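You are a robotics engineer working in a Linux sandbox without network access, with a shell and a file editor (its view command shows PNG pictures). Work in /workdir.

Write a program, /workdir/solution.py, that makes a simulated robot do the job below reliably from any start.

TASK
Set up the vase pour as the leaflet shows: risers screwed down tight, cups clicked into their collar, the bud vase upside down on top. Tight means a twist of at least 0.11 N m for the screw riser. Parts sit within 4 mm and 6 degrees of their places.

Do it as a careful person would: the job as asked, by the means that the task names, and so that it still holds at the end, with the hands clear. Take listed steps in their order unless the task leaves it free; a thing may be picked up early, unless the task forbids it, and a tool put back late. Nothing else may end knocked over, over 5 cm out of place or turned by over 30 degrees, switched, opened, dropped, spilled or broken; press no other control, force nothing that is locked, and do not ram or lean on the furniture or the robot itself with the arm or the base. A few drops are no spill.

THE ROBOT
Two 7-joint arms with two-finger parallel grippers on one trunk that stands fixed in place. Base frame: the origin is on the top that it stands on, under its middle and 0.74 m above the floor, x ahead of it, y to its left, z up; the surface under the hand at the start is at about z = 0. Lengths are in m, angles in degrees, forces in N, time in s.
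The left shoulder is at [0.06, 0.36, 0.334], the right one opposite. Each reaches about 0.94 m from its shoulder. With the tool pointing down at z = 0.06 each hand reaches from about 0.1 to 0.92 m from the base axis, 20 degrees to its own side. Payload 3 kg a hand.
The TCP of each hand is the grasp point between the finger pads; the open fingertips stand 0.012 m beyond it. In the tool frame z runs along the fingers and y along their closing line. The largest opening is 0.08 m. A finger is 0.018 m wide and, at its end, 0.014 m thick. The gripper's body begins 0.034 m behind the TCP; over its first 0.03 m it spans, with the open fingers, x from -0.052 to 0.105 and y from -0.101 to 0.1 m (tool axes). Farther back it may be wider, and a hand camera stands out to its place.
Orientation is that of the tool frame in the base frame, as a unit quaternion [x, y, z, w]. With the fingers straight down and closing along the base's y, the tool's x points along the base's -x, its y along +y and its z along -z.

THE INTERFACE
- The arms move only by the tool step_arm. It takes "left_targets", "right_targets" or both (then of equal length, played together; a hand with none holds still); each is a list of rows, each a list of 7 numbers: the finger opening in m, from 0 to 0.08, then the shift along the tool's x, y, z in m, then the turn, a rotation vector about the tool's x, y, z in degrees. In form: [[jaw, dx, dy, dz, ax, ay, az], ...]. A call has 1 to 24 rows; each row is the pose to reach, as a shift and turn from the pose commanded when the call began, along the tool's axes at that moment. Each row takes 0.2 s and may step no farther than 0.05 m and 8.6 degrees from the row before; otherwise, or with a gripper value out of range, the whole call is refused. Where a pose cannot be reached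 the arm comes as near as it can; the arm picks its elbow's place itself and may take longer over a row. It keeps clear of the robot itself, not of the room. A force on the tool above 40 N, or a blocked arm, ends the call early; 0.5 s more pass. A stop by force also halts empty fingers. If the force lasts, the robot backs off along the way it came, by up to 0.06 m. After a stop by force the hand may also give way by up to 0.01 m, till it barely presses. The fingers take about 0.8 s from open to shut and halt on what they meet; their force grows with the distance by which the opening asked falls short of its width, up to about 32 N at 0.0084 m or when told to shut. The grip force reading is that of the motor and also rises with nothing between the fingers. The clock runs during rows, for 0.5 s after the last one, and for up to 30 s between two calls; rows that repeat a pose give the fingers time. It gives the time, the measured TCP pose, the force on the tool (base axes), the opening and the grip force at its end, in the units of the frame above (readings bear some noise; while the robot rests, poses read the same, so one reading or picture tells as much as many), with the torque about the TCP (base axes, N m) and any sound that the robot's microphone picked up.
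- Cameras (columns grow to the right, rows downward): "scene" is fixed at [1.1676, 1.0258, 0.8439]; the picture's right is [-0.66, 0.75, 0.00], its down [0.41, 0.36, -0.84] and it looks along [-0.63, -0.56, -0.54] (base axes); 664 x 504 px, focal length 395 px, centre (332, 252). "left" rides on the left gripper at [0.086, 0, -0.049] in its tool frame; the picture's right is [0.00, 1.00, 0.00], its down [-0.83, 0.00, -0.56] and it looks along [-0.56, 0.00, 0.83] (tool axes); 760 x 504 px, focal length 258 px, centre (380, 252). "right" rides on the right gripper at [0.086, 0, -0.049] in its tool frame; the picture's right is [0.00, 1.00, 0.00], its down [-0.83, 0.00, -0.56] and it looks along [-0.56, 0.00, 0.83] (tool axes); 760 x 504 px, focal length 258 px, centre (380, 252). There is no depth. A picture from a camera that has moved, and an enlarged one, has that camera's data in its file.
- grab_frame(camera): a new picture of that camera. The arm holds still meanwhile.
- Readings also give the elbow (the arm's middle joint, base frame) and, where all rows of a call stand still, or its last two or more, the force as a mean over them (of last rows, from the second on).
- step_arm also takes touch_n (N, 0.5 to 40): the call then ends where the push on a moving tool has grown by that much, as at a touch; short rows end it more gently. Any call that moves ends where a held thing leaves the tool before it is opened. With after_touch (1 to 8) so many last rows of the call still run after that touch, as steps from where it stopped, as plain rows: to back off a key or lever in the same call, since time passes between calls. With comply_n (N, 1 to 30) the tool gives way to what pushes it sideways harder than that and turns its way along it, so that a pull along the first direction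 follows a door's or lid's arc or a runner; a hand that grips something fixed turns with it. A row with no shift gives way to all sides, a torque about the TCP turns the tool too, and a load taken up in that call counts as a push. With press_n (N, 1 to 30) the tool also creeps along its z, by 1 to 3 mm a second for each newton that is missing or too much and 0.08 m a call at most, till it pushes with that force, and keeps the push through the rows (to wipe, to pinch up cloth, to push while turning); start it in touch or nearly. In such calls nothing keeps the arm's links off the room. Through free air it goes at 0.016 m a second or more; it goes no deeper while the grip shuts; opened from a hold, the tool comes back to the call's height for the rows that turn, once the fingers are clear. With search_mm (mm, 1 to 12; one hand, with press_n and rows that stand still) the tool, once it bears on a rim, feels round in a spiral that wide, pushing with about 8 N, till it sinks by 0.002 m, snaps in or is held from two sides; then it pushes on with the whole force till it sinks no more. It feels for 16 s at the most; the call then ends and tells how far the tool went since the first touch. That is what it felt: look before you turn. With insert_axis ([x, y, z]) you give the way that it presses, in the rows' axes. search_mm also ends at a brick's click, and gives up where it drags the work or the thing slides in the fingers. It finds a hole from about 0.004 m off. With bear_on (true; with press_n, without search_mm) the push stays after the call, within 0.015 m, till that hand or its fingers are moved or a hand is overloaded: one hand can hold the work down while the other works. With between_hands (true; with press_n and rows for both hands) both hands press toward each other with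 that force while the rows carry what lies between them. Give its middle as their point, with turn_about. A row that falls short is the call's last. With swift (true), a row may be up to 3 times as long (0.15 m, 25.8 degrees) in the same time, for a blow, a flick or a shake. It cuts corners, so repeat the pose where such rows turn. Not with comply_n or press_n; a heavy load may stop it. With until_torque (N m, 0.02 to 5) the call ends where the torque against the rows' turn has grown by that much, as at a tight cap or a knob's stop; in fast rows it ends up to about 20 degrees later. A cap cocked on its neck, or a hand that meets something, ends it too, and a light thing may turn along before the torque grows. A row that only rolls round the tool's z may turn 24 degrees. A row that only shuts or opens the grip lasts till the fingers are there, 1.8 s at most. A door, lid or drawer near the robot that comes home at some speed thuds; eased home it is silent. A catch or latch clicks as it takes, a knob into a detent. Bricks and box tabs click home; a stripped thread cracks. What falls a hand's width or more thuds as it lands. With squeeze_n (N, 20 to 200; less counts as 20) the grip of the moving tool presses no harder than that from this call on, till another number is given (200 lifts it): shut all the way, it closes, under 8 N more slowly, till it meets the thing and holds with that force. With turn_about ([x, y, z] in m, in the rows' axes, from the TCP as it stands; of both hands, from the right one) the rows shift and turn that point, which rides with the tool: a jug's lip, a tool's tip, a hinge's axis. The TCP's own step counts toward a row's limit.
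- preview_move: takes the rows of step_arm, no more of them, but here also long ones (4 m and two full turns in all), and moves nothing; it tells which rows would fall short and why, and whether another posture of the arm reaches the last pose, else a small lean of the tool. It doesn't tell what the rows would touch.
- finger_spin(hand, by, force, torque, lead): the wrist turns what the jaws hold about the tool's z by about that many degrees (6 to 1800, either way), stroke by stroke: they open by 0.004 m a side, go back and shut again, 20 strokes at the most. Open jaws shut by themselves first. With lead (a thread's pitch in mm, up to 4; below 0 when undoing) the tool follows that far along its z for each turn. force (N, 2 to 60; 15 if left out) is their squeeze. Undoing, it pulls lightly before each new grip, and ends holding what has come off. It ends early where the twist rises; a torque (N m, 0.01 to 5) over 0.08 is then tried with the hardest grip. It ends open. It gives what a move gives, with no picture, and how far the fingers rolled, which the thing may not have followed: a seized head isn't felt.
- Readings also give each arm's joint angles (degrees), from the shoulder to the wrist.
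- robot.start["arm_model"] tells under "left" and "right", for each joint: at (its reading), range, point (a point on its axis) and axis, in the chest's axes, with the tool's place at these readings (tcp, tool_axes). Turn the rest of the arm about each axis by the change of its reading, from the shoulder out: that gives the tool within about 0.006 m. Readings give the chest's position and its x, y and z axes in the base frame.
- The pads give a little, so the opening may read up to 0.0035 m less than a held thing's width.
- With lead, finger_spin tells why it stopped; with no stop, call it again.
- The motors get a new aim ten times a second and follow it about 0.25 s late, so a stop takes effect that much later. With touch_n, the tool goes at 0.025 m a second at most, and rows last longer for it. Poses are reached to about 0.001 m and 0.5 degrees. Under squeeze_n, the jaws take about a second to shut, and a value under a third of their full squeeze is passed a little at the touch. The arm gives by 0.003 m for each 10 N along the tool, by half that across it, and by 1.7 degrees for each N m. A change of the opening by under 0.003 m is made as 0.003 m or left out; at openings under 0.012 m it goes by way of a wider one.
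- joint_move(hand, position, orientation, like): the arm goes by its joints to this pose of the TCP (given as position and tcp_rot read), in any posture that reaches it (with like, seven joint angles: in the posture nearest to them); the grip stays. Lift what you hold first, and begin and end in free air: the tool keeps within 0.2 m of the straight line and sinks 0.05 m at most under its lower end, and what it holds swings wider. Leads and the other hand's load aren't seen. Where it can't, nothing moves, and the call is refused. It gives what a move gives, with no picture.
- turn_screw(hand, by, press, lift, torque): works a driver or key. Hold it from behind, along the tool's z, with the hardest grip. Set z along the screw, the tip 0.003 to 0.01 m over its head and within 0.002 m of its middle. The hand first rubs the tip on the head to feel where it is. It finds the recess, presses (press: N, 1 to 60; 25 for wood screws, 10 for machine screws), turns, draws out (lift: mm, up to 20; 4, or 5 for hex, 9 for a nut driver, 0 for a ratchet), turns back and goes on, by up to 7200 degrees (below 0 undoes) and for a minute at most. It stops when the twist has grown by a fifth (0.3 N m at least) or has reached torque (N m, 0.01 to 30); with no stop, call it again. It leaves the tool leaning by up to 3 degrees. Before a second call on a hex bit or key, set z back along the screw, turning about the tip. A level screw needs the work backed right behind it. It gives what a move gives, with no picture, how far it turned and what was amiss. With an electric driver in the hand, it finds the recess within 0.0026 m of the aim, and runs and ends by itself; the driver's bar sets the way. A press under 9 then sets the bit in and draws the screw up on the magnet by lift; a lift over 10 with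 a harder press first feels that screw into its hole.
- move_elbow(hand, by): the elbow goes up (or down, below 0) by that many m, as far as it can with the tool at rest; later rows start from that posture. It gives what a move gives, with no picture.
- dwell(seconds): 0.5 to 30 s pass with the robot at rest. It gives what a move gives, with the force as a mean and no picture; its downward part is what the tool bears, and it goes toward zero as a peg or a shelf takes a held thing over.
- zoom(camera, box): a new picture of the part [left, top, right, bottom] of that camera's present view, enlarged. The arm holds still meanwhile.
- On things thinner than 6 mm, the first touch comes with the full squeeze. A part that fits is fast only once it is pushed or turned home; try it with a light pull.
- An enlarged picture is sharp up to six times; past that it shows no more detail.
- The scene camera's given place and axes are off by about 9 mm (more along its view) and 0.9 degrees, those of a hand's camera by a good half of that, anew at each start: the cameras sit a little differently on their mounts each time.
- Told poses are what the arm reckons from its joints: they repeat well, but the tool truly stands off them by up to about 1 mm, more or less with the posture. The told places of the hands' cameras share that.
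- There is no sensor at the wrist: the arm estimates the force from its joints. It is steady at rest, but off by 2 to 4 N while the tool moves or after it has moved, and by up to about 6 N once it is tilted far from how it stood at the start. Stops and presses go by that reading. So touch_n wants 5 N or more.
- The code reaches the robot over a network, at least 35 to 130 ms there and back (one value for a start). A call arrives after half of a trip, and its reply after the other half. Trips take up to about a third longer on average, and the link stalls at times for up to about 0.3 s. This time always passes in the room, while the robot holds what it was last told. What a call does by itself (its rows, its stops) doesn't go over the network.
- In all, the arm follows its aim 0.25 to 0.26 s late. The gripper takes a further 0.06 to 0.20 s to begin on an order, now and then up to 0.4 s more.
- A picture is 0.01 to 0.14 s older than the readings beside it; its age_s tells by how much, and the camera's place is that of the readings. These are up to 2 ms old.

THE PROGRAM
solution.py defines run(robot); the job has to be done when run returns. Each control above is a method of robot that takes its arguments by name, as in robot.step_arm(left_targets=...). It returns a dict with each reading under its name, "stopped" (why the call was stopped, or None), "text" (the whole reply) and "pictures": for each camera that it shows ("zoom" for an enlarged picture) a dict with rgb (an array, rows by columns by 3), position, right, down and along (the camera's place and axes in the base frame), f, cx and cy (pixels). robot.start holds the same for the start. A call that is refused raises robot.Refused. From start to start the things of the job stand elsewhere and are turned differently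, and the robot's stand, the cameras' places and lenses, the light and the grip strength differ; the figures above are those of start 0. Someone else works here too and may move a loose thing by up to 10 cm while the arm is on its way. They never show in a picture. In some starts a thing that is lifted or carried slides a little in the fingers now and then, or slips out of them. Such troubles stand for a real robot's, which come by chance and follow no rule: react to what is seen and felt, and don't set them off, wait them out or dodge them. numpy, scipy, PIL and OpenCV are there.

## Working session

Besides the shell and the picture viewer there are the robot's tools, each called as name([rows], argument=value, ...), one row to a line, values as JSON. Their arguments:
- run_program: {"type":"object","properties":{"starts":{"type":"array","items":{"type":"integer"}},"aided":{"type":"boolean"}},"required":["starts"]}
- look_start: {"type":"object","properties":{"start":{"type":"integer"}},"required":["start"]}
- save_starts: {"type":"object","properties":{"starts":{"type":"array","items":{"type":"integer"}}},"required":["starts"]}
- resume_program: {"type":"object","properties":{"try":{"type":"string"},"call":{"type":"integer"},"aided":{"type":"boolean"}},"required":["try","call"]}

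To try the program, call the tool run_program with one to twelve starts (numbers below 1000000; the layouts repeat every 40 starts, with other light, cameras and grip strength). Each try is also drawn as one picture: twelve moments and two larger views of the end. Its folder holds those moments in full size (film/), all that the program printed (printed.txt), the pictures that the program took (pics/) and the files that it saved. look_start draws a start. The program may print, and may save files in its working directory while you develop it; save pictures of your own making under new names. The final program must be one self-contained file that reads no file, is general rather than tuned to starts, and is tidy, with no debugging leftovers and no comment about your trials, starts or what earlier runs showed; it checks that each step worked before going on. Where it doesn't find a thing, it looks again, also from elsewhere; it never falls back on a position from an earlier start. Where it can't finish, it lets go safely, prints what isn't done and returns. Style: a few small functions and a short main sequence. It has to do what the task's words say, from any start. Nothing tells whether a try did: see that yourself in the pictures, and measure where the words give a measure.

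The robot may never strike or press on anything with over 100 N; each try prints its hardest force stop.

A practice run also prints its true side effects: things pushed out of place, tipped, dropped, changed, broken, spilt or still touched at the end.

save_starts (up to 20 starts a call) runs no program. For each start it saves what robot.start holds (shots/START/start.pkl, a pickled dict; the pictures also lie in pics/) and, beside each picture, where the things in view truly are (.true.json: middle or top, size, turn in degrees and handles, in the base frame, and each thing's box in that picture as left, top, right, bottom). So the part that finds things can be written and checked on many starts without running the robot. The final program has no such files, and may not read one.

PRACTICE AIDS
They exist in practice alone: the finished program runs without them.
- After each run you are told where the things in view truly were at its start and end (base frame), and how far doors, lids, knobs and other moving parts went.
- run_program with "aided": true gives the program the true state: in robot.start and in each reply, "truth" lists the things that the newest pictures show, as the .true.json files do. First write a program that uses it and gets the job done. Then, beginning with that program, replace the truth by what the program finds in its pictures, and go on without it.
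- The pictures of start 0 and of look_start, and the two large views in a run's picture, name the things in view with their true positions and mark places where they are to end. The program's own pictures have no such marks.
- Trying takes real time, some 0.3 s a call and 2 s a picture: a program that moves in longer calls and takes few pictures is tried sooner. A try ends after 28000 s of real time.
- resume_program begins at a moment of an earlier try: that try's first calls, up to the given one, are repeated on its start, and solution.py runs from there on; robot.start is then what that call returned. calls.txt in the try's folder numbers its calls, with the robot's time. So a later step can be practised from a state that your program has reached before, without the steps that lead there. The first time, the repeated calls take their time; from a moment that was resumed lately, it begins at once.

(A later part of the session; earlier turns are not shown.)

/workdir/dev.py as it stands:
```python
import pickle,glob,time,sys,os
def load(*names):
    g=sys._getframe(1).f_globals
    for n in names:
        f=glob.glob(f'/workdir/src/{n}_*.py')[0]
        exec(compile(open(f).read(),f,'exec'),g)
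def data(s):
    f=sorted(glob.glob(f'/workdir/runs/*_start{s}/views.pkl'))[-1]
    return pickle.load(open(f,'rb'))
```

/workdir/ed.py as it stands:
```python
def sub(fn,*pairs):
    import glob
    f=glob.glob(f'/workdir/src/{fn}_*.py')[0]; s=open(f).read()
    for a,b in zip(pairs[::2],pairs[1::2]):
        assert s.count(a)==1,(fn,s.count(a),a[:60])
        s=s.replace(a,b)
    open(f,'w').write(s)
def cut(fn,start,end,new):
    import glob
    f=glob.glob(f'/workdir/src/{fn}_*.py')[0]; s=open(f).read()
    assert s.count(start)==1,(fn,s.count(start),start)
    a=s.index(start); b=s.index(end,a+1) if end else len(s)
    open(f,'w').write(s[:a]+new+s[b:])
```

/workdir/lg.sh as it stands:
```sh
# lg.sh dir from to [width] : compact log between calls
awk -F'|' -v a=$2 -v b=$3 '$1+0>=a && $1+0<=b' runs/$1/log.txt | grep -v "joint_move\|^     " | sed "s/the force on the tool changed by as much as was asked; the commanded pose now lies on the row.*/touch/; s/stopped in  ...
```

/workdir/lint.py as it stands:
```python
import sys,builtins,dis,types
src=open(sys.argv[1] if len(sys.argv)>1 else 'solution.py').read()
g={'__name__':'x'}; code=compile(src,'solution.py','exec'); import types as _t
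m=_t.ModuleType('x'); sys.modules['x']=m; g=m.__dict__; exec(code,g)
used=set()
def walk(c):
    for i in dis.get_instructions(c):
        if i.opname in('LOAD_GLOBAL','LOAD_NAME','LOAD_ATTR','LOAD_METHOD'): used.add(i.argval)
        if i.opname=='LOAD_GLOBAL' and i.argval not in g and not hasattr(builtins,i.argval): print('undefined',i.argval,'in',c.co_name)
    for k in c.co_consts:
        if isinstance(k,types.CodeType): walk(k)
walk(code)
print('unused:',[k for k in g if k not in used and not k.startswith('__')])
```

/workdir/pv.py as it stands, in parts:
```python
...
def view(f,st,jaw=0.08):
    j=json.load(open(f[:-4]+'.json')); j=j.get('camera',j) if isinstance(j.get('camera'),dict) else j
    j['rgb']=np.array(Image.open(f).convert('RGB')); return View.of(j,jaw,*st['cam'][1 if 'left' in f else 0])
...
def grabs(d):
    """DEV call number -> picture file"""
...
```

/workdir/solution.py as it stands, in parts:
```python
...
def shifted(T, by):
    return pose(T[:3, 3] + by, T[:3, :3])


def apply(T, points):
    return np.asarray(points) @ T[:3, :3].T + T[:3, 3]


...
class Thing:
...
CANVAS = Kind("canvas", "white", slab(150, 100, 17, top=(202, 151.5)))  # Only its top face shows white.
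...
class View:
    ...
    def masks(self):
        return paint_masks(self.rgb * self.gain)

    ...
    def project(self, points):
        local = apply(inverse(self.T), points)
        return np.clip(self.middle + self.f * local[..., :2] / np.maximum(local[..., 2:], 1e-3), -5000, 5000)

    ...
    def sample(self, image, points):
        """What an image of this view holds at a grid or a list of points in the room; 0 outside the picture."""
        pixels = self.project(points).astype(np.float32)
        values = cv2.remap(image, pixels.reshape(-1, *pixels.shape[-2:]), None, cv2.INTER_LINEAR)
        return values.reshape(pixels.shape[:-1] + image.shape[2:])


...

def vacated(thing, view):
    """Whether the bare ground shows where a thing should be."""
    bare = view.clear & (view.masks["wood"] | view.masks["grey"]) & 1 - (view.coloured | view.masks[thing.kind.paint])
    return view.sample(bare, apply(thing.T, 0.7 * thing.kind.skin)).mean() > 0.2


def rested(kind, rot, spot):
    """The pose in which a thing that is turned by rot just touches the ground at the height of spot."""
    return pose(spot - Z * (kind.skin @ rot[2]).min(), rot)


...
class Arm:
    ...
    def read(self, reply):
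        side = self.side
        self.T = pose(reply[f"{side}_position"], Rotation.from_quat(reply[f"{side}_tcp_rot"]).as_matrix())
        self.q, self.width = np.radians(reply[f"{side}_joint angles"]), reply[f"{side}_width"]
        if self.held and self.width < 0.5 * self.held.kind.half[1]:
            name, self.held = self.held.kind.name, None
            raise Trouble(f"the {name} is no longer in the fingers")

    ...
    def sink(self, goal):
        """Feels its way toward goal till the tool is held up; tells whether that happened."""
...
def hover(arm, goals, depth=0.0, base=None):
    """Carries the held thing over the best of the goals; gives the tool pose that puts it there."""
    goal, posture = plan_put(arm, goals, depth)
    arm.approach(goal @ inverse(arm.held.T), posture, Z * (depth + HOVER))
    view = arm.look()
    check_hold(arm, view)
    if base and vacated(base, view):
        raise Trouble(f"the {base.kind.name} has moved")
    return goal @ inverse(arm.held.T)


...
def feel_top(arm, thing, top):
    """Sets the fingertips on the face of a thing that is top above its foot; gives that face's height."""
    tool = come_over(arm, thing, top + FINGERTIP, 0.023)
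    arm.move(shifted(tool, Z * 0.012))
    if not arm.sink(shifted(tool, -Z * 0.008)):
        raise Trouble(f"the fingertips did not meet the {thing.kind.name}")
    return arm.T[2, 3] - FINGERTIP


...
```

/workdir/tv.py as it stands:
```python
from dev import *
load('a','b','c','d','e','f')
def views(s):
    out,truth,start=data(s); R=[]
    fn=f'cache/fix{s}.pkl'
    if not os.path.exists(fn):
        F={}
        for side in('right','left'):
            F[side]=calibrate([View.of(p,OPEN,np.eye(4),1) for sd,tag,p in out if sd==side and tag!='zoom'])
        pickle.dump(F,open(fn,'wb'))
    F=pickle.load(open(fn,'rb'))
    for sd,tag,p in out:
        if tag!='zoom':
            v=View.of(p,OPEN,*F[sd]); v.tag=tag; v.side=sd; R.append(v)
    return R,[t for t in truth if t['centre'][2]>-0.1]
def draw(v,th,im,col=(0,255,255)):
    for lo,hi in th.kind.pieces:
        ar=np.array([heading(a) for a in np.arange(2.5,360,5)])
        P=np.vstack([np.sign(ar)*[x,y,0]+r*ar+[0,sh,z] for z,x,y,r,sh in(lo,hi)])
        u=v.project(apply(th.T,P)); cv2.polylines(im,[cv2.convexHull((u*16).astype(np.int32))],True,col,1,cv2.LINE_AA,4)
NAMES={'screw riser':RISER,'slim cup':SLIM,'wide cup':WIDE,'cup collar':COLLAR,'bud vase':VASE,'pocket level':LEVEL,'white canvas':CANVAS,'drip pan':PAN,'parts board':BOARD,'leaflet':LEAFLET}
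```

```bash
cd /workdir; cat src/j_canvas.py src/d_cam.py
```

```text
# ---------------------------------------------------------------- carrying the canvas between both hands

CORNER_PLAY, CLAMP_FORCE = 0.012, 10
CANVAS_BALLS = beads(floor_grid((-0.092, 0.093), (-0.069, 0.07), 0, 0.023).reshape(-1, 3), 0.0085)
# The fingers' lean, and how far their tips reach below the canvas's lower edge.
CRADLES = [(15, 0.011), (25, 0.007), (5, 0.011), (15, -0.004), (25, -0.004), (5, -0.004), (-5, 0.005), (35, -0.004)]


def corner_grips(corner):
    """Tool poses in the canvas's frame with the open fingers astride a corner, each with its cost."""
    edge = CANVAS.half * (corner - Z) - unit(corner) * OPEN / 2
    return [(pose(edge, downward(bearing(corner), lean)) @ pose((-0.009, 0, below - FINGERTIP), turn(Z, spin)), 0.5 * rank)
            for rank, (lean, below) in enumerate(CRADLES) for spin in (0, 180)]


def eased(grip, play=CORNER_PLAY):
    """A corner grip with the fingers drawn away from the canvas by play."""
    return shifted(grip, play * unit(grip[:3, 3] * (X + Y)))


def corner_plans(arm, canvas, corner, path, without):
    """Cost, grip, first posture and body of the ways in which an arm can hold a corner along a path."""
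    balls, plans = hand_balls(OPEN), []
    for grip, cost in corner_grips(corner):
        ends = np.vstack([path[[0, -1]] @ T for T in (grip, eased(grip))])
        if (cost < 1.2 or not plans) and arm.scene.risk(carried(balls, ends), without).max() < np.inf:
            for posture in arm.chain.postures(canvas.T @ grip):
                postures = arm.chain.follow(posture, path @ grip)
                if postures is not None and arm.is_clear(postures, balls, without=without):
                    body = arm_balls(arm.chain, postures[::3], PALM[::3])
                    plans.append((cost + arm.chain.strain(postures).max() + arm.scene.whims(1)[0], grip, posture, body))
    return plans


def best_carry(arms, canvas, place, without):
    """The goal, the carrying height and each arm's plan that keep the arms farthest from trouble, or None."""
    for height in (0.09, 0.115, 0.145):
        options = []
        for (goal, _), (a, b) in product(like_frames(CANVAS, place), product((-1, 1), repeat=2)):
            corner, path = a * X + b * Y, np.array([canvas.T, *arch(canvas.T, goal, height, 0.02, 5)])
            if (canvas.T[:3, :3] @ corner)[1] < 0 and arms[0].scene.gaps(carried(CANVAS_BALLS, path[3:-2]), without).min() > 0.008:
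                for right, left in product(*(corner_plans(arm, canvas, side * corner, path, without) for arm, side in zip(arms, (1, -1)))):
                    gap = gap_between(right[3], left[3]).min()
                    if gap > 0.01:
                        options.append((right[0] + left[0] + 0.1 / gap, goal, height, (right, left)))
        if options:
            return min(options, key=lambda option: option[0])[1:]


def plan_carry(arms, canvas, place):
    """The goal, the carrying height, and each arm's grip and posture."""
    if best := best_carry(arms, canvas, place, [canvas]):
        return *best[:2], [plan[1:3] for plan in best[2]]
    best = best_carry(arms, canvas, place, arms[0].scene.loose)
    raise Blocked("no room to carry the canvas", [plan[3][..., :3] for plan in best[2]] if best else canvas.middle)


def draw_together(arms, by):
    """Moves each hand toward the other one; gives the force with which they then push on what is between them."""
    span, steps = unit((arms[1].T - arms[0].T)[:3, 3]), np.linspace(0, by, 2 + int(abs(by) / 0.002))
    move_together(arms, [[shifted(arm.T, side * step * span) for step in steps] for arm, side in zip(arms, (1, -1))])
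    reply = arms[0].call("dwell", seconds=0.5)
    arms[1].read(reply)
    return np.subtract(reply["left_force"], reply["right_force"]) @ span / 2


def clamp(arms, canvas, holds):
    """Presses two opposite corners between the hands; gives each hand's aim in the canvas's frame."""
    for arm in arms:
        arm.park()
    for arm, (grip, posture) in zip(arms[::-1], holds[::-1]):
        arm.set_jaw(OPEN)
        arm.approach(canvas.T @ eased(grip), posture, BACK_OFF * Z)
    if any(vacated(canvas, arm.look()) for arm in arms):
        raise Trouble("the canvas has moved")
    for arm, (grip, _) in zip(arms, holds):
        arm.move(canvas.T @ eased(grip), touch_n=8)
    idle = draw_together(arms, CORNER_PLAY - 0.004)
    for play in np.arange(0.002, -0.015, -0.002):
        if draw_together(arms, 0.002) > idle + CLAMP_FORCE:
            return [eased(grip, play) for grip, _ in holds]
    raise Trouble("the hands did not meet the canvas")


def held_canvas(arms, grips):
    """The canvas's pose as the hands that clamp it give it."""
    frames = [arm.T @ inverse(grip) for arm, grip in zip(arms, grips)]
    have, want = (arms[1].T - arms[0].T)[:3, 3], frames[0][:3, :3] @ (grips[1] - grips[0])[:3, 3]
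    return pose((frames[0] + frames[1])[:3, 3] / 2, turn(Z, bearing(have) - bearing(want)) @ frames[0][:3, :3])


def carry(arms, grips, goal, height=0.0, step=0.012, **options):
    """Takes the clamped canvas to goal by way of height; tells whether nothing stopped it."""
    now = held_canvas(arms, grips)
    poses = np.array([now, *arch(now, goal, height, step, 3)])
    return move_together(arms, [poses @ grip for grip in grips], **options)


def let_down(arms, grips, level):
    """Lowers the canvas till it bears, at most to level."""
    for _ in range(8):
        now = held_canvas(arms, grips)
        if carry(arms, grips, shifted(now, Z * (level - now[2, 3])), step=0.002, touch_n=5):
            return
        if now[2, 3] - held_canvas(arms, grips)[2, 3] < 0.001:
            return


def lay_canvas(arms, canvas, place):
    """Carries the canvas to its place and lets it down there."""
    goal, height, holds = plan_carry(arms, canvas, place)
    grips, above = clamp(arms, canvas, holds), shifted(goal, Z * 0.018)
    try:
        if not (carry(arms, grips, above, height) and carry(arms, grips, above)):
            raise Trouble("the canvas was held up on its way")
    finally:
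        let_down(arms, grips, goal[2, 3] - 0.004)
        canvas.T = held_canvas(arms, grips)
        draw_together(arms, -CORNER_PLAY - 0.005)
        for arm in arms:
            arm.retreat([BACK_OFF * Z, -BACK_OFF * arm.T[:3, 2]])


# ---------------------------------------------------------------- cameras

MOUNT = pose([0.086, 0, -0.049], axes([-0.5625, 0, 0.8269], Y))
DESK_COLOUR = np.array([132, 110, 87])


def paint_masks(rgb):
    """Which pixels of a white-balanced picture show which paint; gleams and stains within a patch belong to it."""
    image = np.log(cv2.GaussianBlur(rgb.astype(np.float32), (0, 0), 0.7) + 6)
    warm, yellow, light = image[..., 0] - image[..., 1], image[..., 1] - image[..., 2], image[..., 1] - np.log(116)
    green, blue = (warm < -0.06) & (yellow > 0.12), (warm < -0.07) & (yellow < 0.12)
    wood = (np.abs(warm - 0.22) < 0.14) & (yellow > 0.12) & (light > -0.9)
    usual = cv2.blur((light + yellow) * wood, (251, 251)) / (cv2.blur(wood * 1.0, (251, 251)) + 1e-6)
    glass = (warm < np.where(light < -0.1, 0.08, -0.05)) & (yellow < 0.35) & (light > -1.1)
    glass &= cv2.blur(blue * 1.0, (61, 61)) > 0.02
    brightest = cv2.dilate(light, np.ones((11, 11)))
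    pink = warm - 1.5 * np.abs(yellow) > 0.14
    masks = {"red": (warm > 0.45) | pink, "green": green, "blue": blue | glass, "teal": warm < -0.08,
             "level": green | ((light < -0.55) & (warm + yellow < 0.3)), "grey": warm + yellow < 0.22,
             "white": (warm + yellow < 0.22) & (light > np.maximum(brightest - 0.13, 0.25)),
             "wood": wood, "board": wood & (light + yellow > usual + 0.1),
             "yellow": (np.abs(warm) < 0.15) & (yellow > 0.6) & (light > 0)}
    for paint, mask in masks.items():
        _, labels, stats, _ = cv2.connectedComponentsWithStats((~mask).astype(np.uint8), connectivity=4)
        holes = stats[:, cv2.CC_STAT_AREA] < {"grey": 8000, "wood": 300}.get(paint, 1200)
        masks[paint] = (mask | holes[labels]).astype(np.uint8)
    return masks


@dataclass
class View:
    """A picture with its camera: told is the reported pose, fix corrects the mount and gain the colours."""
    rgb: np.ndarray
    told: np.ndarray
    f: float
    middle: np.ndarray
    jaw: float
    fix: np.ndarray
    gain: np.ndarray

    @classmethod
    def of(cls, picture, jaw, fix, gain):
        rot = Rotation.from_matrix(np.transpose([picture[k] for k in ("right", "down", "along")])).as_matrix()
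        middle = np.array([picture["cx"], picture["cy"]]) - 0.5
        return cls(np.asarray(picture["rgb"], np.uint8), pose(picture["position"], rot), picture["f"], middle, jaw, fix, gain)

    @cached_property
    def T(self):
        return self.told @ self.fix

    @property
    def eye(self):
        return self.T[:3, 3]

    @cached_property
    def masks(self):
        return paint_masks(self.rgb * self.gain)

    @cached_property
    def coloured(self):
        return self.masks["red"] | self.masks["green"] | self.masks["blue"]

    @cached_property
    def clear(self):
        """Mask of the pixels that the camera's own hand does not hide."""
        mask = np.ones(self.rgb.shape[:2], np.uint8)
        tool = self.told @ inverse(MOUNT)
        for middle, half in [*finger_boxes(self.jaw), ([0, 0, -0.055], [0.024, 0.1, 0.018])]:
            corners = apply(tool, middle + CORNERS * (np.array(half) + 0.0012))
            cv2.fillConvexPoly(mask, cv2.convexHull(self.project(corners).astype(np.int32)), 0)
        return mask

    def project(self, points):
        local = apply(inverse(self.T), points)
        return np.clip(self.middle + self.f * local[..., :2] / np.maximum(local[..., 2:], 1e-3), -5000, 5000)

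    def rays(self, pixels):
        flat = (np.asarray(pixels, float) - self.middle) / self.f
        return unit(np.concatenate([flat, np.ones_like(flat[..., :1])], -1) @ self.T[:3, :3].T)

    def sample(self, image, points):
        """What an image of this view holds at a grid or a list of points in the room; 0 outside the picture."""
        pixels = self.project(points).astype(np.float32)
        values = cv2.remap(image, pixels.reshape(-1, *pixels.shape[-2:]), None, cv2.INTER_LINEAR)
        return values.reshape(pixels.shape[:-1] + image.shape[2:])


def eye_pose(eye, yaw, pitch):
    """The tool pose that puts the hand's camera at eye."""
    rot = downward(yaw, pitch)
    return pose(eye - rot @ MOUNT[:3, 3], rot)


def floor_grid(x_range, y_range, z, pitch):
    x, y = np.meshgrid(np.arange(*x_range, pitch), np.arange(*y_range, pitch), indexing="ij")
    return np.stack([x, y, np.full_like(x, z)], -1)


def track_marks(views, reach):
    """Follows paint marks near the middle of the table through the views: pixels, NaN where unseen."""
    pitch, half = 0.0008, 11
    grid = floor_grid((0.25, 0.8), (-0.45, 0.45), 0.006, pitch)
    maps, valid = [], []
    for view in views:
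        lab = view.sample(cv2.cvtColor(view.rgb.astype(np.float32) / 255, cv2.COLOR_RGB2LAB), grid)
        maps.append(lab * np.float32([0.3, 1, 1]))
        valid.append(cv2.erode(view.sample(view.clear, grid), np.ones((2 * half + 1,) * 2)))
    edge = half + reach + 1
    tracks = []
    for first in range(0, len(views), 2):
        inner = np.pad(valid[first][edge:-edge, edge:-edge], edge)
        marks = cv2.goodFeaturesToTrack(maps[first][..., 1] - 0.5 * maps[first][..., 2], 100, 0.003, 9, mask=inner, blockSize=9)
        for col, row in marks[:, 0].astype(int):
            patch = maps[first][row - half:row + half + 1, col - half:col + half + 1]
            track = np.full((len(views), 2), np.nan)
            for k, view in enumerate(views):
                match = cv2.matchTemplate(maps[k][row - edge:row + edge + 1, col - edge:col + edge + 1], patch, cv2.TM_CCOEFF_NORMED)
                i, j = np.array(np.unravel_index(match[1:-1, 1:-1].argmax(), (2 * reach + 1,) * 2)) + 1
                if match[i, j] > 0.85 and valid[k][row + i - reach - 1, col + j - reach - 1]:
                    di, dj = vertex(*match[i - 1:i + 2, j]), vertex(*match[i, j - 1:j + 2])
                    track[k] = view.project(grid[row, col] + pitch * np.array([i + di - reach - 1, j + dj - reach - 1, 0]))
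            if np.isfinite(track[:, 0]).sum() >= 4:
                tracks.append(track)
    return np.array(tracks)


def vertex(before, peak, after):
    """Where the parabola through three even samples has its top."""
    return np.clip(0.5 * (after - before) / np.maximum(2 * peak - before - after, 1e-9), -1, 1)


def ray_misses(views, tracks):
    """By how far each ray misses the point where the rays of its track meet best."""
    seen = np.isfinite(tracks[..., 0])
    rays = np.stack([view.rays(np.nan_to_num(tracks[:, k])) for k, view in enumerate(views)], 1)
    eyes = np.array([view.eye for view in views])
    across = (np.eye(3) - rays[..., None] * rays[..., None, :]) * seen[..., None, None]
    points = np.linalg.solve(across.sum(1), np.einsum("tvij,vj->ti", across, eyes)[..., None])[..., 0]
    return np.einsum("tvij,tvj->tvi", across, points[:, None] - eyes), points


def calibrate(views):
    """The correction of a hand camera's mount under which its views agree, and the gain that evens out its colours."""
    v = np.zeros(6)
    for reach in (22, 6):
        tracks = track_marks([replace(view, fix=nudge(v)) for view in views], reach)
        if len(tracks) < 12:
            raise Trouble("too few marks on the table to calibrate a hand camera")

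        def misses(v):
            return ray_misses([replace(view, fix=nudge(v)) for view in views], tracks)[0]

        for limit in (0.002, 0.0008, 0.0006):
            v = least_squares(lambda v: np.r_[misses(v).ravel(), v * 0.005], v, loss="cauchy", f_scale=limit / 2).x
            worst = np.linalg.norm(misses(v), axis=2).max(1)
            tracks = tracks[worst <= max(2 * limit, np.median(worst))]
    grid = floor_grid((0.35, 0.7), (-0.5, 0.5), 0, 0.01)
    desk = np.vstack([view.sample(view.rgb, grid)[view.sample(view.clear, grid) > 0] for view in views])
    return nudge(v), DESK_COLOUR / np.median(desk, 0)
```

```bash
cd /workdir; bash lg.sh 027_start8 400 408 160; bash lg.sh 027_start13 313 320 160;  bash lg.sh 027_start13 394 400 160; bash lg.sh 027_start13 530 538 160; bash lg.sh 027_start6 468 475 160; bash lg.sh 027_start6 522 560 160; python3 - <<'E'
from pv import *
ims=[]
for d,n in (('8',407),('13',319),('13',399),('13',537),('6',474),('15',555)):
    g=grabs('runs/027_start'+d); c=max(k for k in g if k<=n); ims.append(np.array(Image.open(g[c]).convert('RGB')))
Image.fromarray(np.vstack([np.hstack(ims[i:i+2]) for i in range(0,len(ims),2)])).save('m.png')
E
```

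```text
400|1306 s {'squeeze_n': 20} l [487.3 255.0 69.7] w45.6 F[0.2, -0.3, 0.4]  
402|1307 s  l [487.4 254.6 100.1] w45.6 F[-0.2, -0.1, 0.4]  
403|1307 hold wide cup d 0.0 [0.0 0.0 0.0] rot 0 TRUE slide [0.2 0.4 0.4] off [-0.5 0.5 -0.4] tilt 0
404|1311 s  l [487.3 254.2 160.2] w45.6 F[0.1, 0.9, -0.7]  
405|1315 s  l [567.9 54.7 160.0] w45.6 F[-0.4, -0.7, 0.4]  
406|1316 s  l [568.6 55.3 145.8] w45.6 F[-0.6, -0.9, 0.3]  
407|1316 hold wide cup d 0.0 [0.0 0.0 0.0] rot 0 TRUE slide [0.3 0.2 -0.3] off [-0.2 0.8 -0.7] tilt 0
407|1316 PRINT Setback: the canvas has moved
407|1316 === STEP 7 wide cup cpu 74
408|1319 s  l [569.1 54.7 175.6] w45.6 F[1.0, 0.2, -1.3]  
314|1205 s  r [619.2 -199.3 58.2] w15.9 F[-1.3, 0.4, -1.5]  
315|1205 hold level d 0.0 [0.0 0.0 0.0] rot 0 TRUE slide [-0.5 0.5 -0.1] off [-0.1 0.3 -0.3] tilt 0
316|1208 s  r [619.6 -199.4 109.6] w15.9 F[-0.3, -0.1, -1.3]  
317|1212 s  r [622.3 42.2 110.0] w15.9 F[-1.2, -1.0, -1.4]  
318|1213 s  r [622.4 42.1 104.5] w15.9 F[-0.9, -1.0, 0.1]  
319|1213 hold level d 0.0 [0.0 0.0 0.0] rot 0 TRUE slide [0.4 -0.9 0.3] off [0.2 -0.5 0.0] tilt 0
319|1213 PRINT Setback: the canvas has moved
319|1213 === STEP 6 level cpu 73
320|1216 s  r [622.1 42.3 134.1] w15.9 F[-0.5, -1.1, -1.6]  
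394|1330 hold wide cup d 0.0 [0.0 0.0 0.0] rot 0 TRUE slide [-0.3 0.0 0.2] off [-0.9 0.1 -0.5] tilt 0
395|1334 s  l [464.0 513.0 135.4] w45.1 F[-0.1, -0.7, -1.0]  
396|1339 s  l [511.0 229.3 142.4] w45.1 F[-0.8, 0.7, -1.0]  
397|1343 s  l [541.6 28.8 145.7] w45.1 F[-0.4, -0.4, -1.6]  
398|1344 s  l [541.4 28.9 145.6] w45.1 F[-1.4, 0.0, -0.6]  
399|1344 hold wide cup d 0.0 [0.0 0.0 0.0] rot 0 TRUE slide [-0.6 0.0 0.6] off [-1.6 0.1 0.1] tilt 0
399|1344 PRINT Setback: the canvas has moved
399|1344 === STEP 7 wide cup cpu 84
400|1347 s  l [541.0 29.0 176.1] w45.1 F[0.7, -0.9, -2.0]  
530|1555 hold slim cup d 0.0 [0.0 0.0 0.0] rot 0 TRUE slide [0.2 -0.7 0.6] off [-0.6 -0.2 0.3] tilt 89
531|1563 s  r [439.5 -260.2 330.2] w32.9 F[-1.9, 0.6, -0.9]  
536|1573 s  r [542.8 29.2 244.6] w35.2 F[0.2, 0.4, -3.1]  
537|1573 hold slim cup d 1.4 [-1.0 0.0 1.0] rot 0 TRUE slide [-0.1 0.2 -0.6] off [0.3 -0.0 -1.3] tilt 1
537|1573 PRINT Setback: the collar has moved
537|1573 === STEP 9 slim cup cpu 105
538|1576 s  r [542.5 29.1 275.3] w35.2 F[0.4, 0.3, -3.5]  
469|1390 s  r [520.7 -319.6 53.7] w33.1 F[2.2, -3.4, -1.4]  
470|1390 hold slim cup d 0.0 [0.0 0.0 0.0] rot 0 TRUE slide [0.4 -0.1 0.6] off [-0.4 -0.4 -0.6] tilt 89
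471|1396 s  r [521.9 -320.8 230.2] w33.1 F[-0.8, -2.0, -2.9]  
472|1401 s  r [564.9 -58.9 244.4] w35.0 F[-4.7, 1.2, -2.1]  
473|1402 s  r [566.0 -59.5 245.7] w35.0 F[-3.8, 0.5, -1.0]  
474|1402 hold slim cup d 0.0 [0.0 0.0 0.0] rot 0 TRUE slide [-0.4 -0.0 0.1] off [-0.9 -0.4 -0.5] tilt 0
474|1402 PRINT Setback: the collar has moved
474|1402 === STEP 9 slim cup cpu 86
475|1404 s  r [565.8 -59.4 275.6] w35.0 F[-1.4, 0.3, -4.6]  
522|1479 s  r [563.3 -55.8 246.2] w35.0 F[-2.6, 0.5, 0.3]  
523|1479 hold slim cup d 0.0 [0.0 0.0 0.0] rot 0 TRUE slide [1.3 -0.1 -0.2] off [1.3 -0.4 -0.6] tilt 1
524|1481 s  r [562.4 -55.2 246.3] w35.0 F[-2.0, 1.3, -0.7]  
525|1485 s {'touch_n': 5} r [563.5 -54.2 222.1] w35.0 F[-1.5, 2.6, 0.4] ["STOP 15: touch
526|1486 s {'touch_n': 5} r [563.4 -54.4 222.0] w35.0 F[-2.9, 1.0, 1.4] ["STOP 3: touch
526|1486 lowered, above goal 6.4
527|1487 s  r [563.3 -54.4 221.9] w50.9 F[-2.8, 1.0, 0.6]  
528|1488 s  r [535.3 -6.7 244.7] w50.9 F[-3.3, 0.7, -2.1]  
529|1490 s  r [535.2 -6.6 244.5] w23.2 F[-1.9, 0.4, -1.4]  
530|1492 s  r [534.8 -6.7 330.7] w23.2 F[-3.9, 3.9, -1.6]  
533|1496 s  r [565.0 -56.9 312.9] w23.2 F[0.6, -1.6, 0.2]  
534|1497 s  r [565.0 -56.6 289.9] w23.2 F[-0.1, -1.7, -0.1]  
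535|1500 s {'touch_n': 5} r [564.8 -56.8 271.4] w23.2 F[-1.3, -0.3, 1.1] ["STOP 11: touch
536|1501 s {'touch_n': 5} r [565.0 -56.7 271.3] w23.2 F[-2.2, -0.7, 4.8]  
536|1501 PRINT Setback: the fingertips did not meet the slim cup
536|1501 === STEP 9 slim cup cpu 95
537|1503 s  r [565.0 -56.7 271.3] w80.2 F[-2.1, -0.2, 0.4]  
554|1520 pan pan [563.6 -57.7 10.0] tilt 0.0 yaw -8.1 | err [-0.4 0.3 -0.0] tilt 0 yaw -8.0
554|1520 refit vase [362.1 295.0 28.2] tilt 92.1 yaw 7.1 | err [-0.9 -2.0 0.2] tilt 88 yaw 100.0 sup 0.67 moved [-1.4 -0.1 -0.9]
554|1520 refit slim cup [565.7 -57.8 204.7] tilt 0.0 yaw 62.7 | err [1.7 0.2 2.7] tilt 0 yaw 24.0 sup 0.67 moved [0.9 -1.0 -3.6]
554|1520 refit canvas [563.1 -59.8 59.7] tilt 0.0 yaw 171.7 | err [-0.9 -1.8 2.7] tilt 0 yaw 173.0 sup 0.50 moved [-0.7 -2.2 2.7]
554|1520 refit level [486.5 -44.9 77.9] tilt 0.0 yaw 81.9 | err [0.5 1.1 -1.1] tilt 0 yaw 82.0 sup 0.74 moved [1.9 2.4 -1.3]
554|1520 refit wide cup [564.3 -60.5 105.7] tilt 0.0 yaw 1.2 | err [0.3 -2.5 3.7] tilt 0 yaw 154.0 sup 0.33 moved [1.1 -2.9 2.2]
554|1520 refit collar [565.3 -57.2 141.3] tilt 0.0 yaw -108.4 | err [1.3 0.8 -0.7] tilt 0 yaw 11.0 sup 0.50 moved [2.2 0.7 -2.2]
554|1520 survey 
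558|1528 s  r [631.5 -156.6 330.1] w80.2 F[-1.4, -2.8, -1.0]  
560|1531 s  r [589.5 58.5 271.4] w80.2 F[0.0, -3.5, 1.7]  
```

View /workdir/m.png

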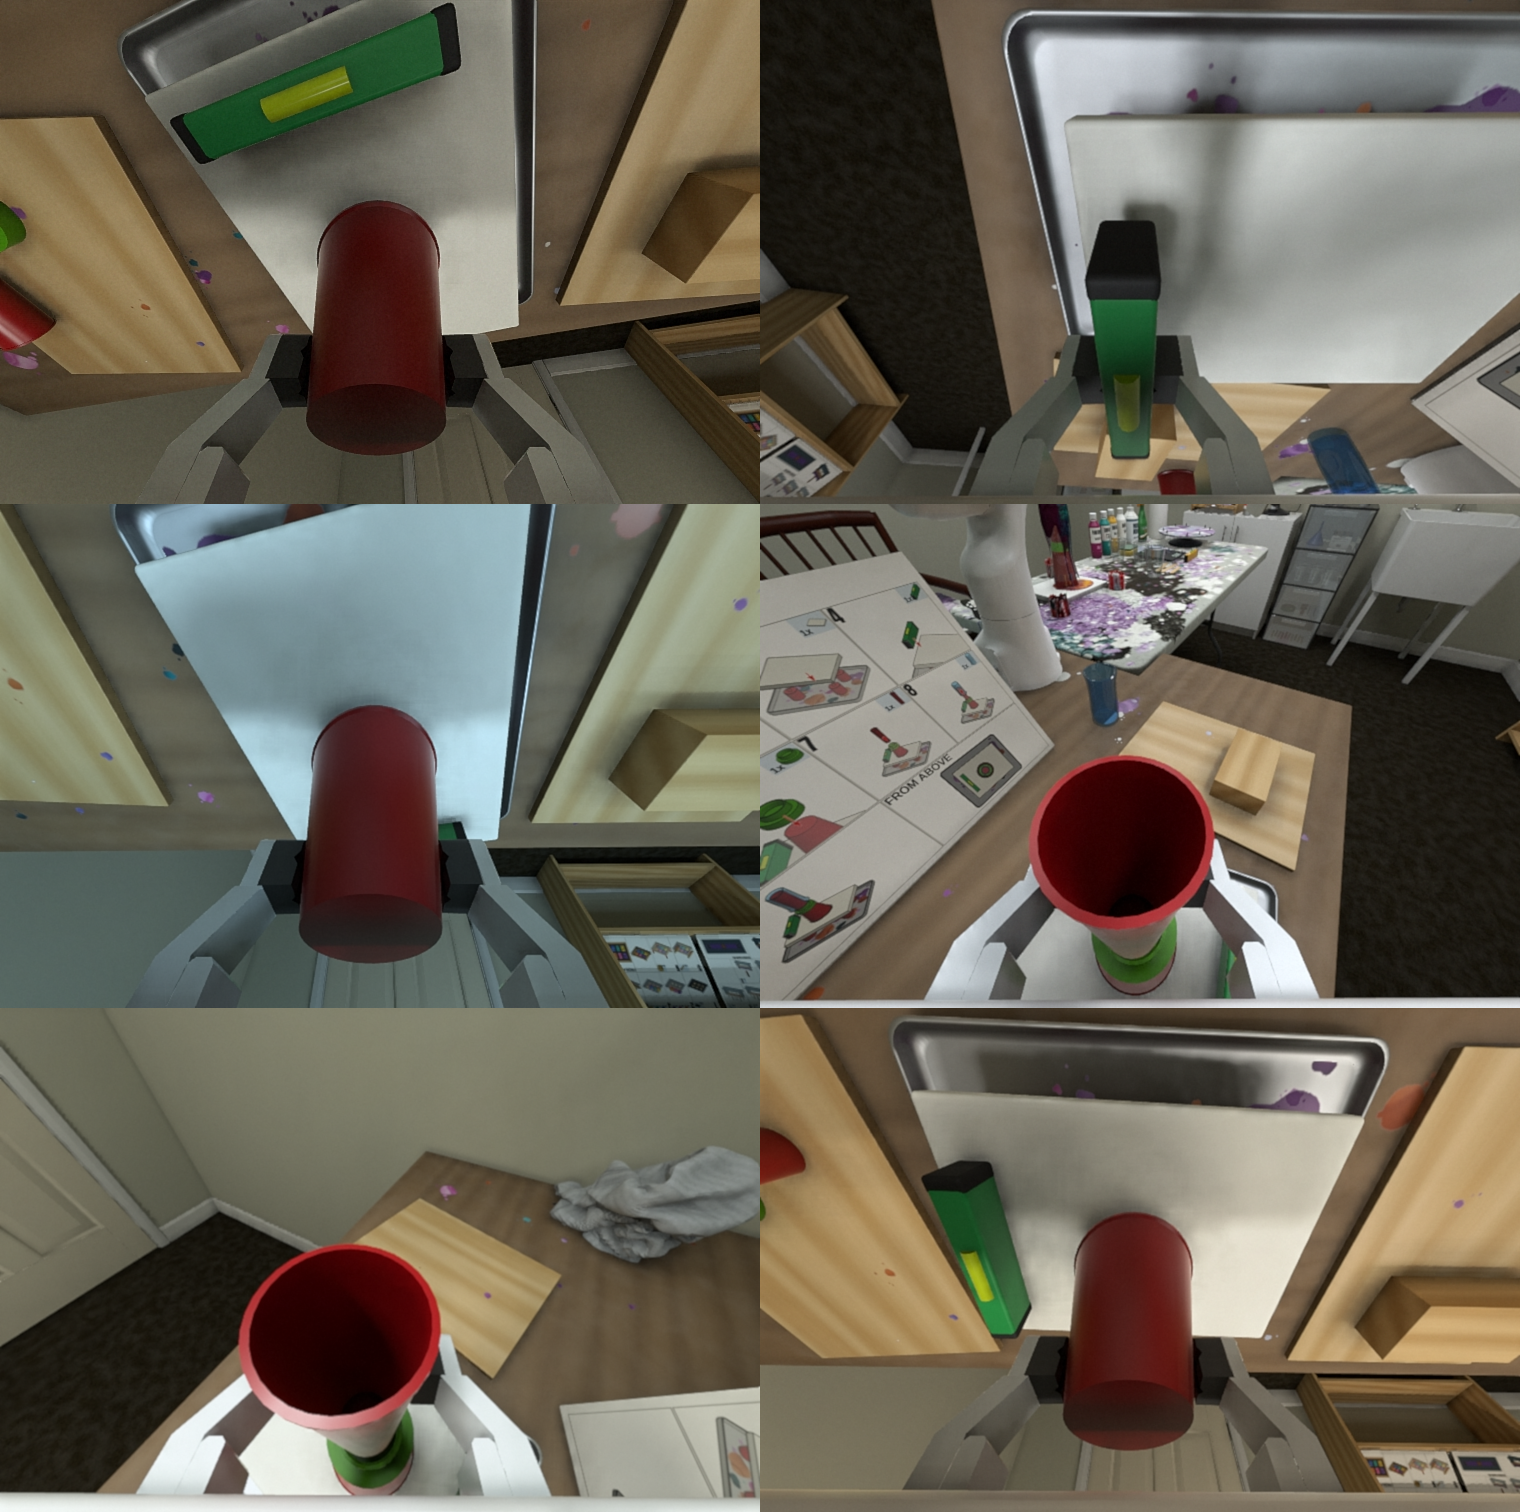

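```bash
cd /workdir; python3 - <<'E'
from ed import *
cut('e','def vacated(','def rested(','''def vacated(thing, view, hider=None):
    """Whether the bare ground shows where a thing should be; hider is a thing in front of it."""
    own = view.masks["grey" if thing.kind is CANVAS else thing.kind.paint]
    bare = view.clear & (view.masks["wood"] | view.masks["grey"]) & 1 - (view.coloured | own)
    if hider:
        cv2.fillConvexPoly(bare, cv2.convexHull(view.project(hider.skin).astype(np.int32)), 0)
    return view.sample(bare, apply(thing.T, 0.7 * thing.kind.skin)).mean() > 0.2


''')
sub('i','if base and vacated(base, view):','if base and vacated(base, view, Thing(arm.held.kind, arm.T @ arm.held.T)):')
sub('k','if not arm.sink(shifted(tool, -Z * 0.008)):','if not arm.sink(shifted(tool, -Z * 0.016)):')
E
ls -ld --time-style=full-iso runs/027_start*/{solution.py,log.txt} runs/026*/log.txt| awk '{print $7,$9}'; cat mall.sh; (time bash mall.sh) 2>&1 | tail -30 | cut -c1-200
```

```text
14:35:40.985233232 runs/026_start0/log.txt
15:30:14.435098936 runs/027_start10/log.txt
14:43:03.320871776 runs/027_start10/solution.py
15:34:29.481382058 runs/027_start11/log.txt
14:43:02.508974236 runs/027_start11/solution.py
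15:42:51.902755728 runs/027_start13/log.txt
14:43:22.286293591 runs/027_start13/solution.py
15:54:21.190175575 runs/027_start15/log.txt
14:43:22.869687169 runs/027_start15/solution.py
15:36:25.169386938 runs/027_start6/log.txt
14:43:03.064453133 runs/027_start6/solution.py
15:37:57.129390816 runs/027_start8/log.txt
14:43:04.480877506 runs/027_start8/solution.py
(python3 mock.py 0 2 4 6 8 10 12 14 16 $1 > o1.txt 2>&1 &  python3 mock.py 1 3 5 7 9 11 13 15 $1 > o2.txt 2>&1; wait); cat o1.txt o2.txt | uniq -c | cut -c5-200
  9 Setback: the riser is not tight on its nut
  1 Not done: riser, riser, riser, riser, canvas, level, wide cup, collar, slim cup, vase
  1 1 sim 1742 s, calls 149, pics 40, cpu 7 built 0
  1 Setback: no room to handle the riser
  8 Setback: the riser is not tight on its nut
  1 Not done: riser, riser, riser, riser, canvas, level, wide cup, collar, slim cup, vase
  1 3 sim 1588 s, calls 156, pics 46, cpu 10 built 0
  9 Setback: the riser is not tight on its nut
  1 Not done: riser, riser, riser, riser, canvas, level, wide cup, collar, slim cup, vase
  1 5 sim 1729 s, calls 144, pics 40, cpu 9 built 0
  9 Setback: the riser is not tight on its nut
  1 Not done: riser, riser, riser, riser, canvas, level, wide cup, collar, slim cup, vase
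  1 7 sim 1729 s, calls 143, pics 40, cpu 8 built 0
  1 Setback: no room to handle the riser
  8 Setback: the riser is not tight on its nut
  1 Not done: riser, riser, riser, riser, canvas, level, wide cup, collar, slim cup, vase
  1 9 sim 1566 s, calls 142, pics 46, cpu 11 built 0
  9 Setback: the riser is not tight on its nut
  1 Not done: riser, riser, riser, riser, canvas, level, wide cup, collar, slim cup, vase
  1 11 sim 1735 s, calls 146, pics 40, cpu 6 built 0
  9 Setback: the riser is not tight on its nut
  1 Not done: riser, riser, riser, riser, canvas, level, wide cup, collar, slim cup, vase
  1 13 sim 1732 s, calls 142, pics 40, cpu 6 built 0
  9 Setback: the riser is not tight on its nut
  1 Not done: riser, riser, riser, riser, canvas, level, wide cup, collar, slim cup, vase
  1 15 sim 1734 s, calls 146, pics 40, cpu 8 built 0

real	1m12.676s
user	2m15.735s
sys	0m0.721s
```

```bash
cd /workdir; grep -n "0.008\|touch_n" mock.py | cut -c1-220
```

```text
18:        if k and not any(f.kind is k and np.linalg.norm(f.middle-t['centre'])<0.008 for f in found):
78:    def sink(self,goal): self.slide(shifted(goal,Z*(0.012 if self.held or self.jaw==0 else 0.008)),step=0.002); return True
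```

```bash
cd /workdir; sed -i '78s/else 0.008/else 0.016/' mock.py; (time bash mall.sh) 2>&1 | tail -40 | cut -c1-160
```

```text
  1    carry 0.115 turn 104 [([0.58, 0.25], 15, 'out'), ([0.72, 0.39], 25, 'out')] t 7
  1 8 sim 1180 s, calls 277, pics 92, cpu 29 built 10
  1    carry 0.115 turn 76 [([0.53, 0.23], 5, 'out'), ([0.64, 0.39], 25, 'out')] t 7
  1 10 sim 1211 s, calls 298, pics 100, cpu 33 built 10
  1 Setback: no room to carry the canvas
  1    carry 0.09 turn -6 [([0.54, 0.23], 15, 'out'), ([0.64, 0.4], 25, 'in')] t 5
  1 12 sim 1250 s, calls 315, pics 118, cpu 46 built 10
  1    carry 0.09 turn 90 [([0.58, 0.17], 15, 'out'), ([0.69, 0.33], 15, 'out')] t 3
  1 14 sim 1169 s, calls 275, pics 92, cpu 29 built 10
  2 Setback: no room to handle the riser
  1    carry 0.09 turn 77 [([0.6, 0.15], 5, 'out'), ([0.7, 0.31], 15, 'out')] t 4
  1 16 sim 1342 s, calls 368, pics 144, cpu 46 built 10
  1    carry 0.115 turn 105 [([0.44, 0.27], 5, 'out'), ([0.55, 0.42], 15, 'out')] t 7
  1 1 sim 1173 s, calls 271, pics 92, cpu 30 built 10
  1 Setback: no room to handle the riser
  1 Setback: no room to carry the canvas
  1    carry 0.09 turn 1 [([0.57, 0.28], 15, 'out'), ([0.68, 0.43], 25, 'in')] t 8
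  1 3 sim 1264 s, calls 323, pics 120, cpu 70 built 10
  1    carry 0.09 turn 74 [([0.53, 0.23], 15, 'out'), ([0.64, 0.39], 15, 'out')] t 5
  1 5 sim 1180 s, calls 278, pics 92, cpu 33 built 10
  1 Setback: no room to carry the canvas
  1    carry 0.09 turn 65 [([0.58, 0.27], 25, 'out'), ([0.69, 0.43], 15, 'out')] t 5
  1 7 sim 1252 s, calls 318, pics 118, cpu 56 built 10
  1 Setback: no room to handle the riser
  1 Setback: no room to carry the canvas
  1    carry 0.09 turn 83 [([0.58, 0.27], 15, 'out'), ([0.69, 0.43], 15, 'out')] t 4
  1 9 sim 1262 s, calls 328, pics 128, cpu 53 built 10
  1 Setback: no room to handle the riser
  1    carry 0.09 turn -0 [([0.5, 0.18], 5, 'in'), ([0.61, 0.34], 25, 'out')] t 2
  1 11 sim 1204 s, calls 292, pics 102, cpu 25 built 10
  1 Setback: no room to carry the canvas
  1    carry 0.09 turn 102 [([0.53, 0.22], 15, 'out'), ([0.63, 0.38], 15, 'out')] t 5
  1 13 sim 1226 s, calls 300, pics 102, cpu 47 built 10
  3 Setback: no room to handle the riser
  1    carry 0.09 turn 2 [([0.59, 0.16], 15, 'out'), ([0.7, 0.32], 25, 'out')] t 5
  1 15 sim 1281 s, calls 334, pics 122, cpu 35 built 10

real	5m52.639s
user	11m32.132s
sys	0m0.952s
```

```bash
cd /workdir; cat build.py; python3 build.py; rm -rf /tmp/src_v28; cp -r src /tmp/src_v28; python3 -c "import ast;ast.parse(open('solution.py').read())"; tail -5 solution.py
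```

```text
# usage: build.py final | build.py [last [statefile]] [extra=..]
import sys,glob,base64,subprocess
src=''.join(open(f).read() for f in sorted(glob.glob('/workdir/src/[a-w]_*.py')))
a=[x for x in sys.argv[1:] if '=' not in x]; o=dict(x.split('=') for x in sys.argv[1:] if '=' in x)
if a[:1]!=['final']:
    last=int(a[0]) if a else 99
    state=base64.b64encode(open(a[1],'rb').read()).decode() if len(a)>1 else ''
    src+=open('/workdir/src/x_dev.py').read()+f"LAST, STATE = {last}, {state!r}\n"
    if 'extra' in o: src+=open(o['extra']).read()
open('/workdir/solution.py','w').write(src)
subprocess.run('cd /tmp; python3 /workdir/lint.py /workdir/solution.py',shell=True)
unused: []
    except Enough: pass
    except Exception:
        log(traceback.format_exc()); raise
    log('END cpu %.0f' % time.process_time())
LAST, STATE = 99, ''
```

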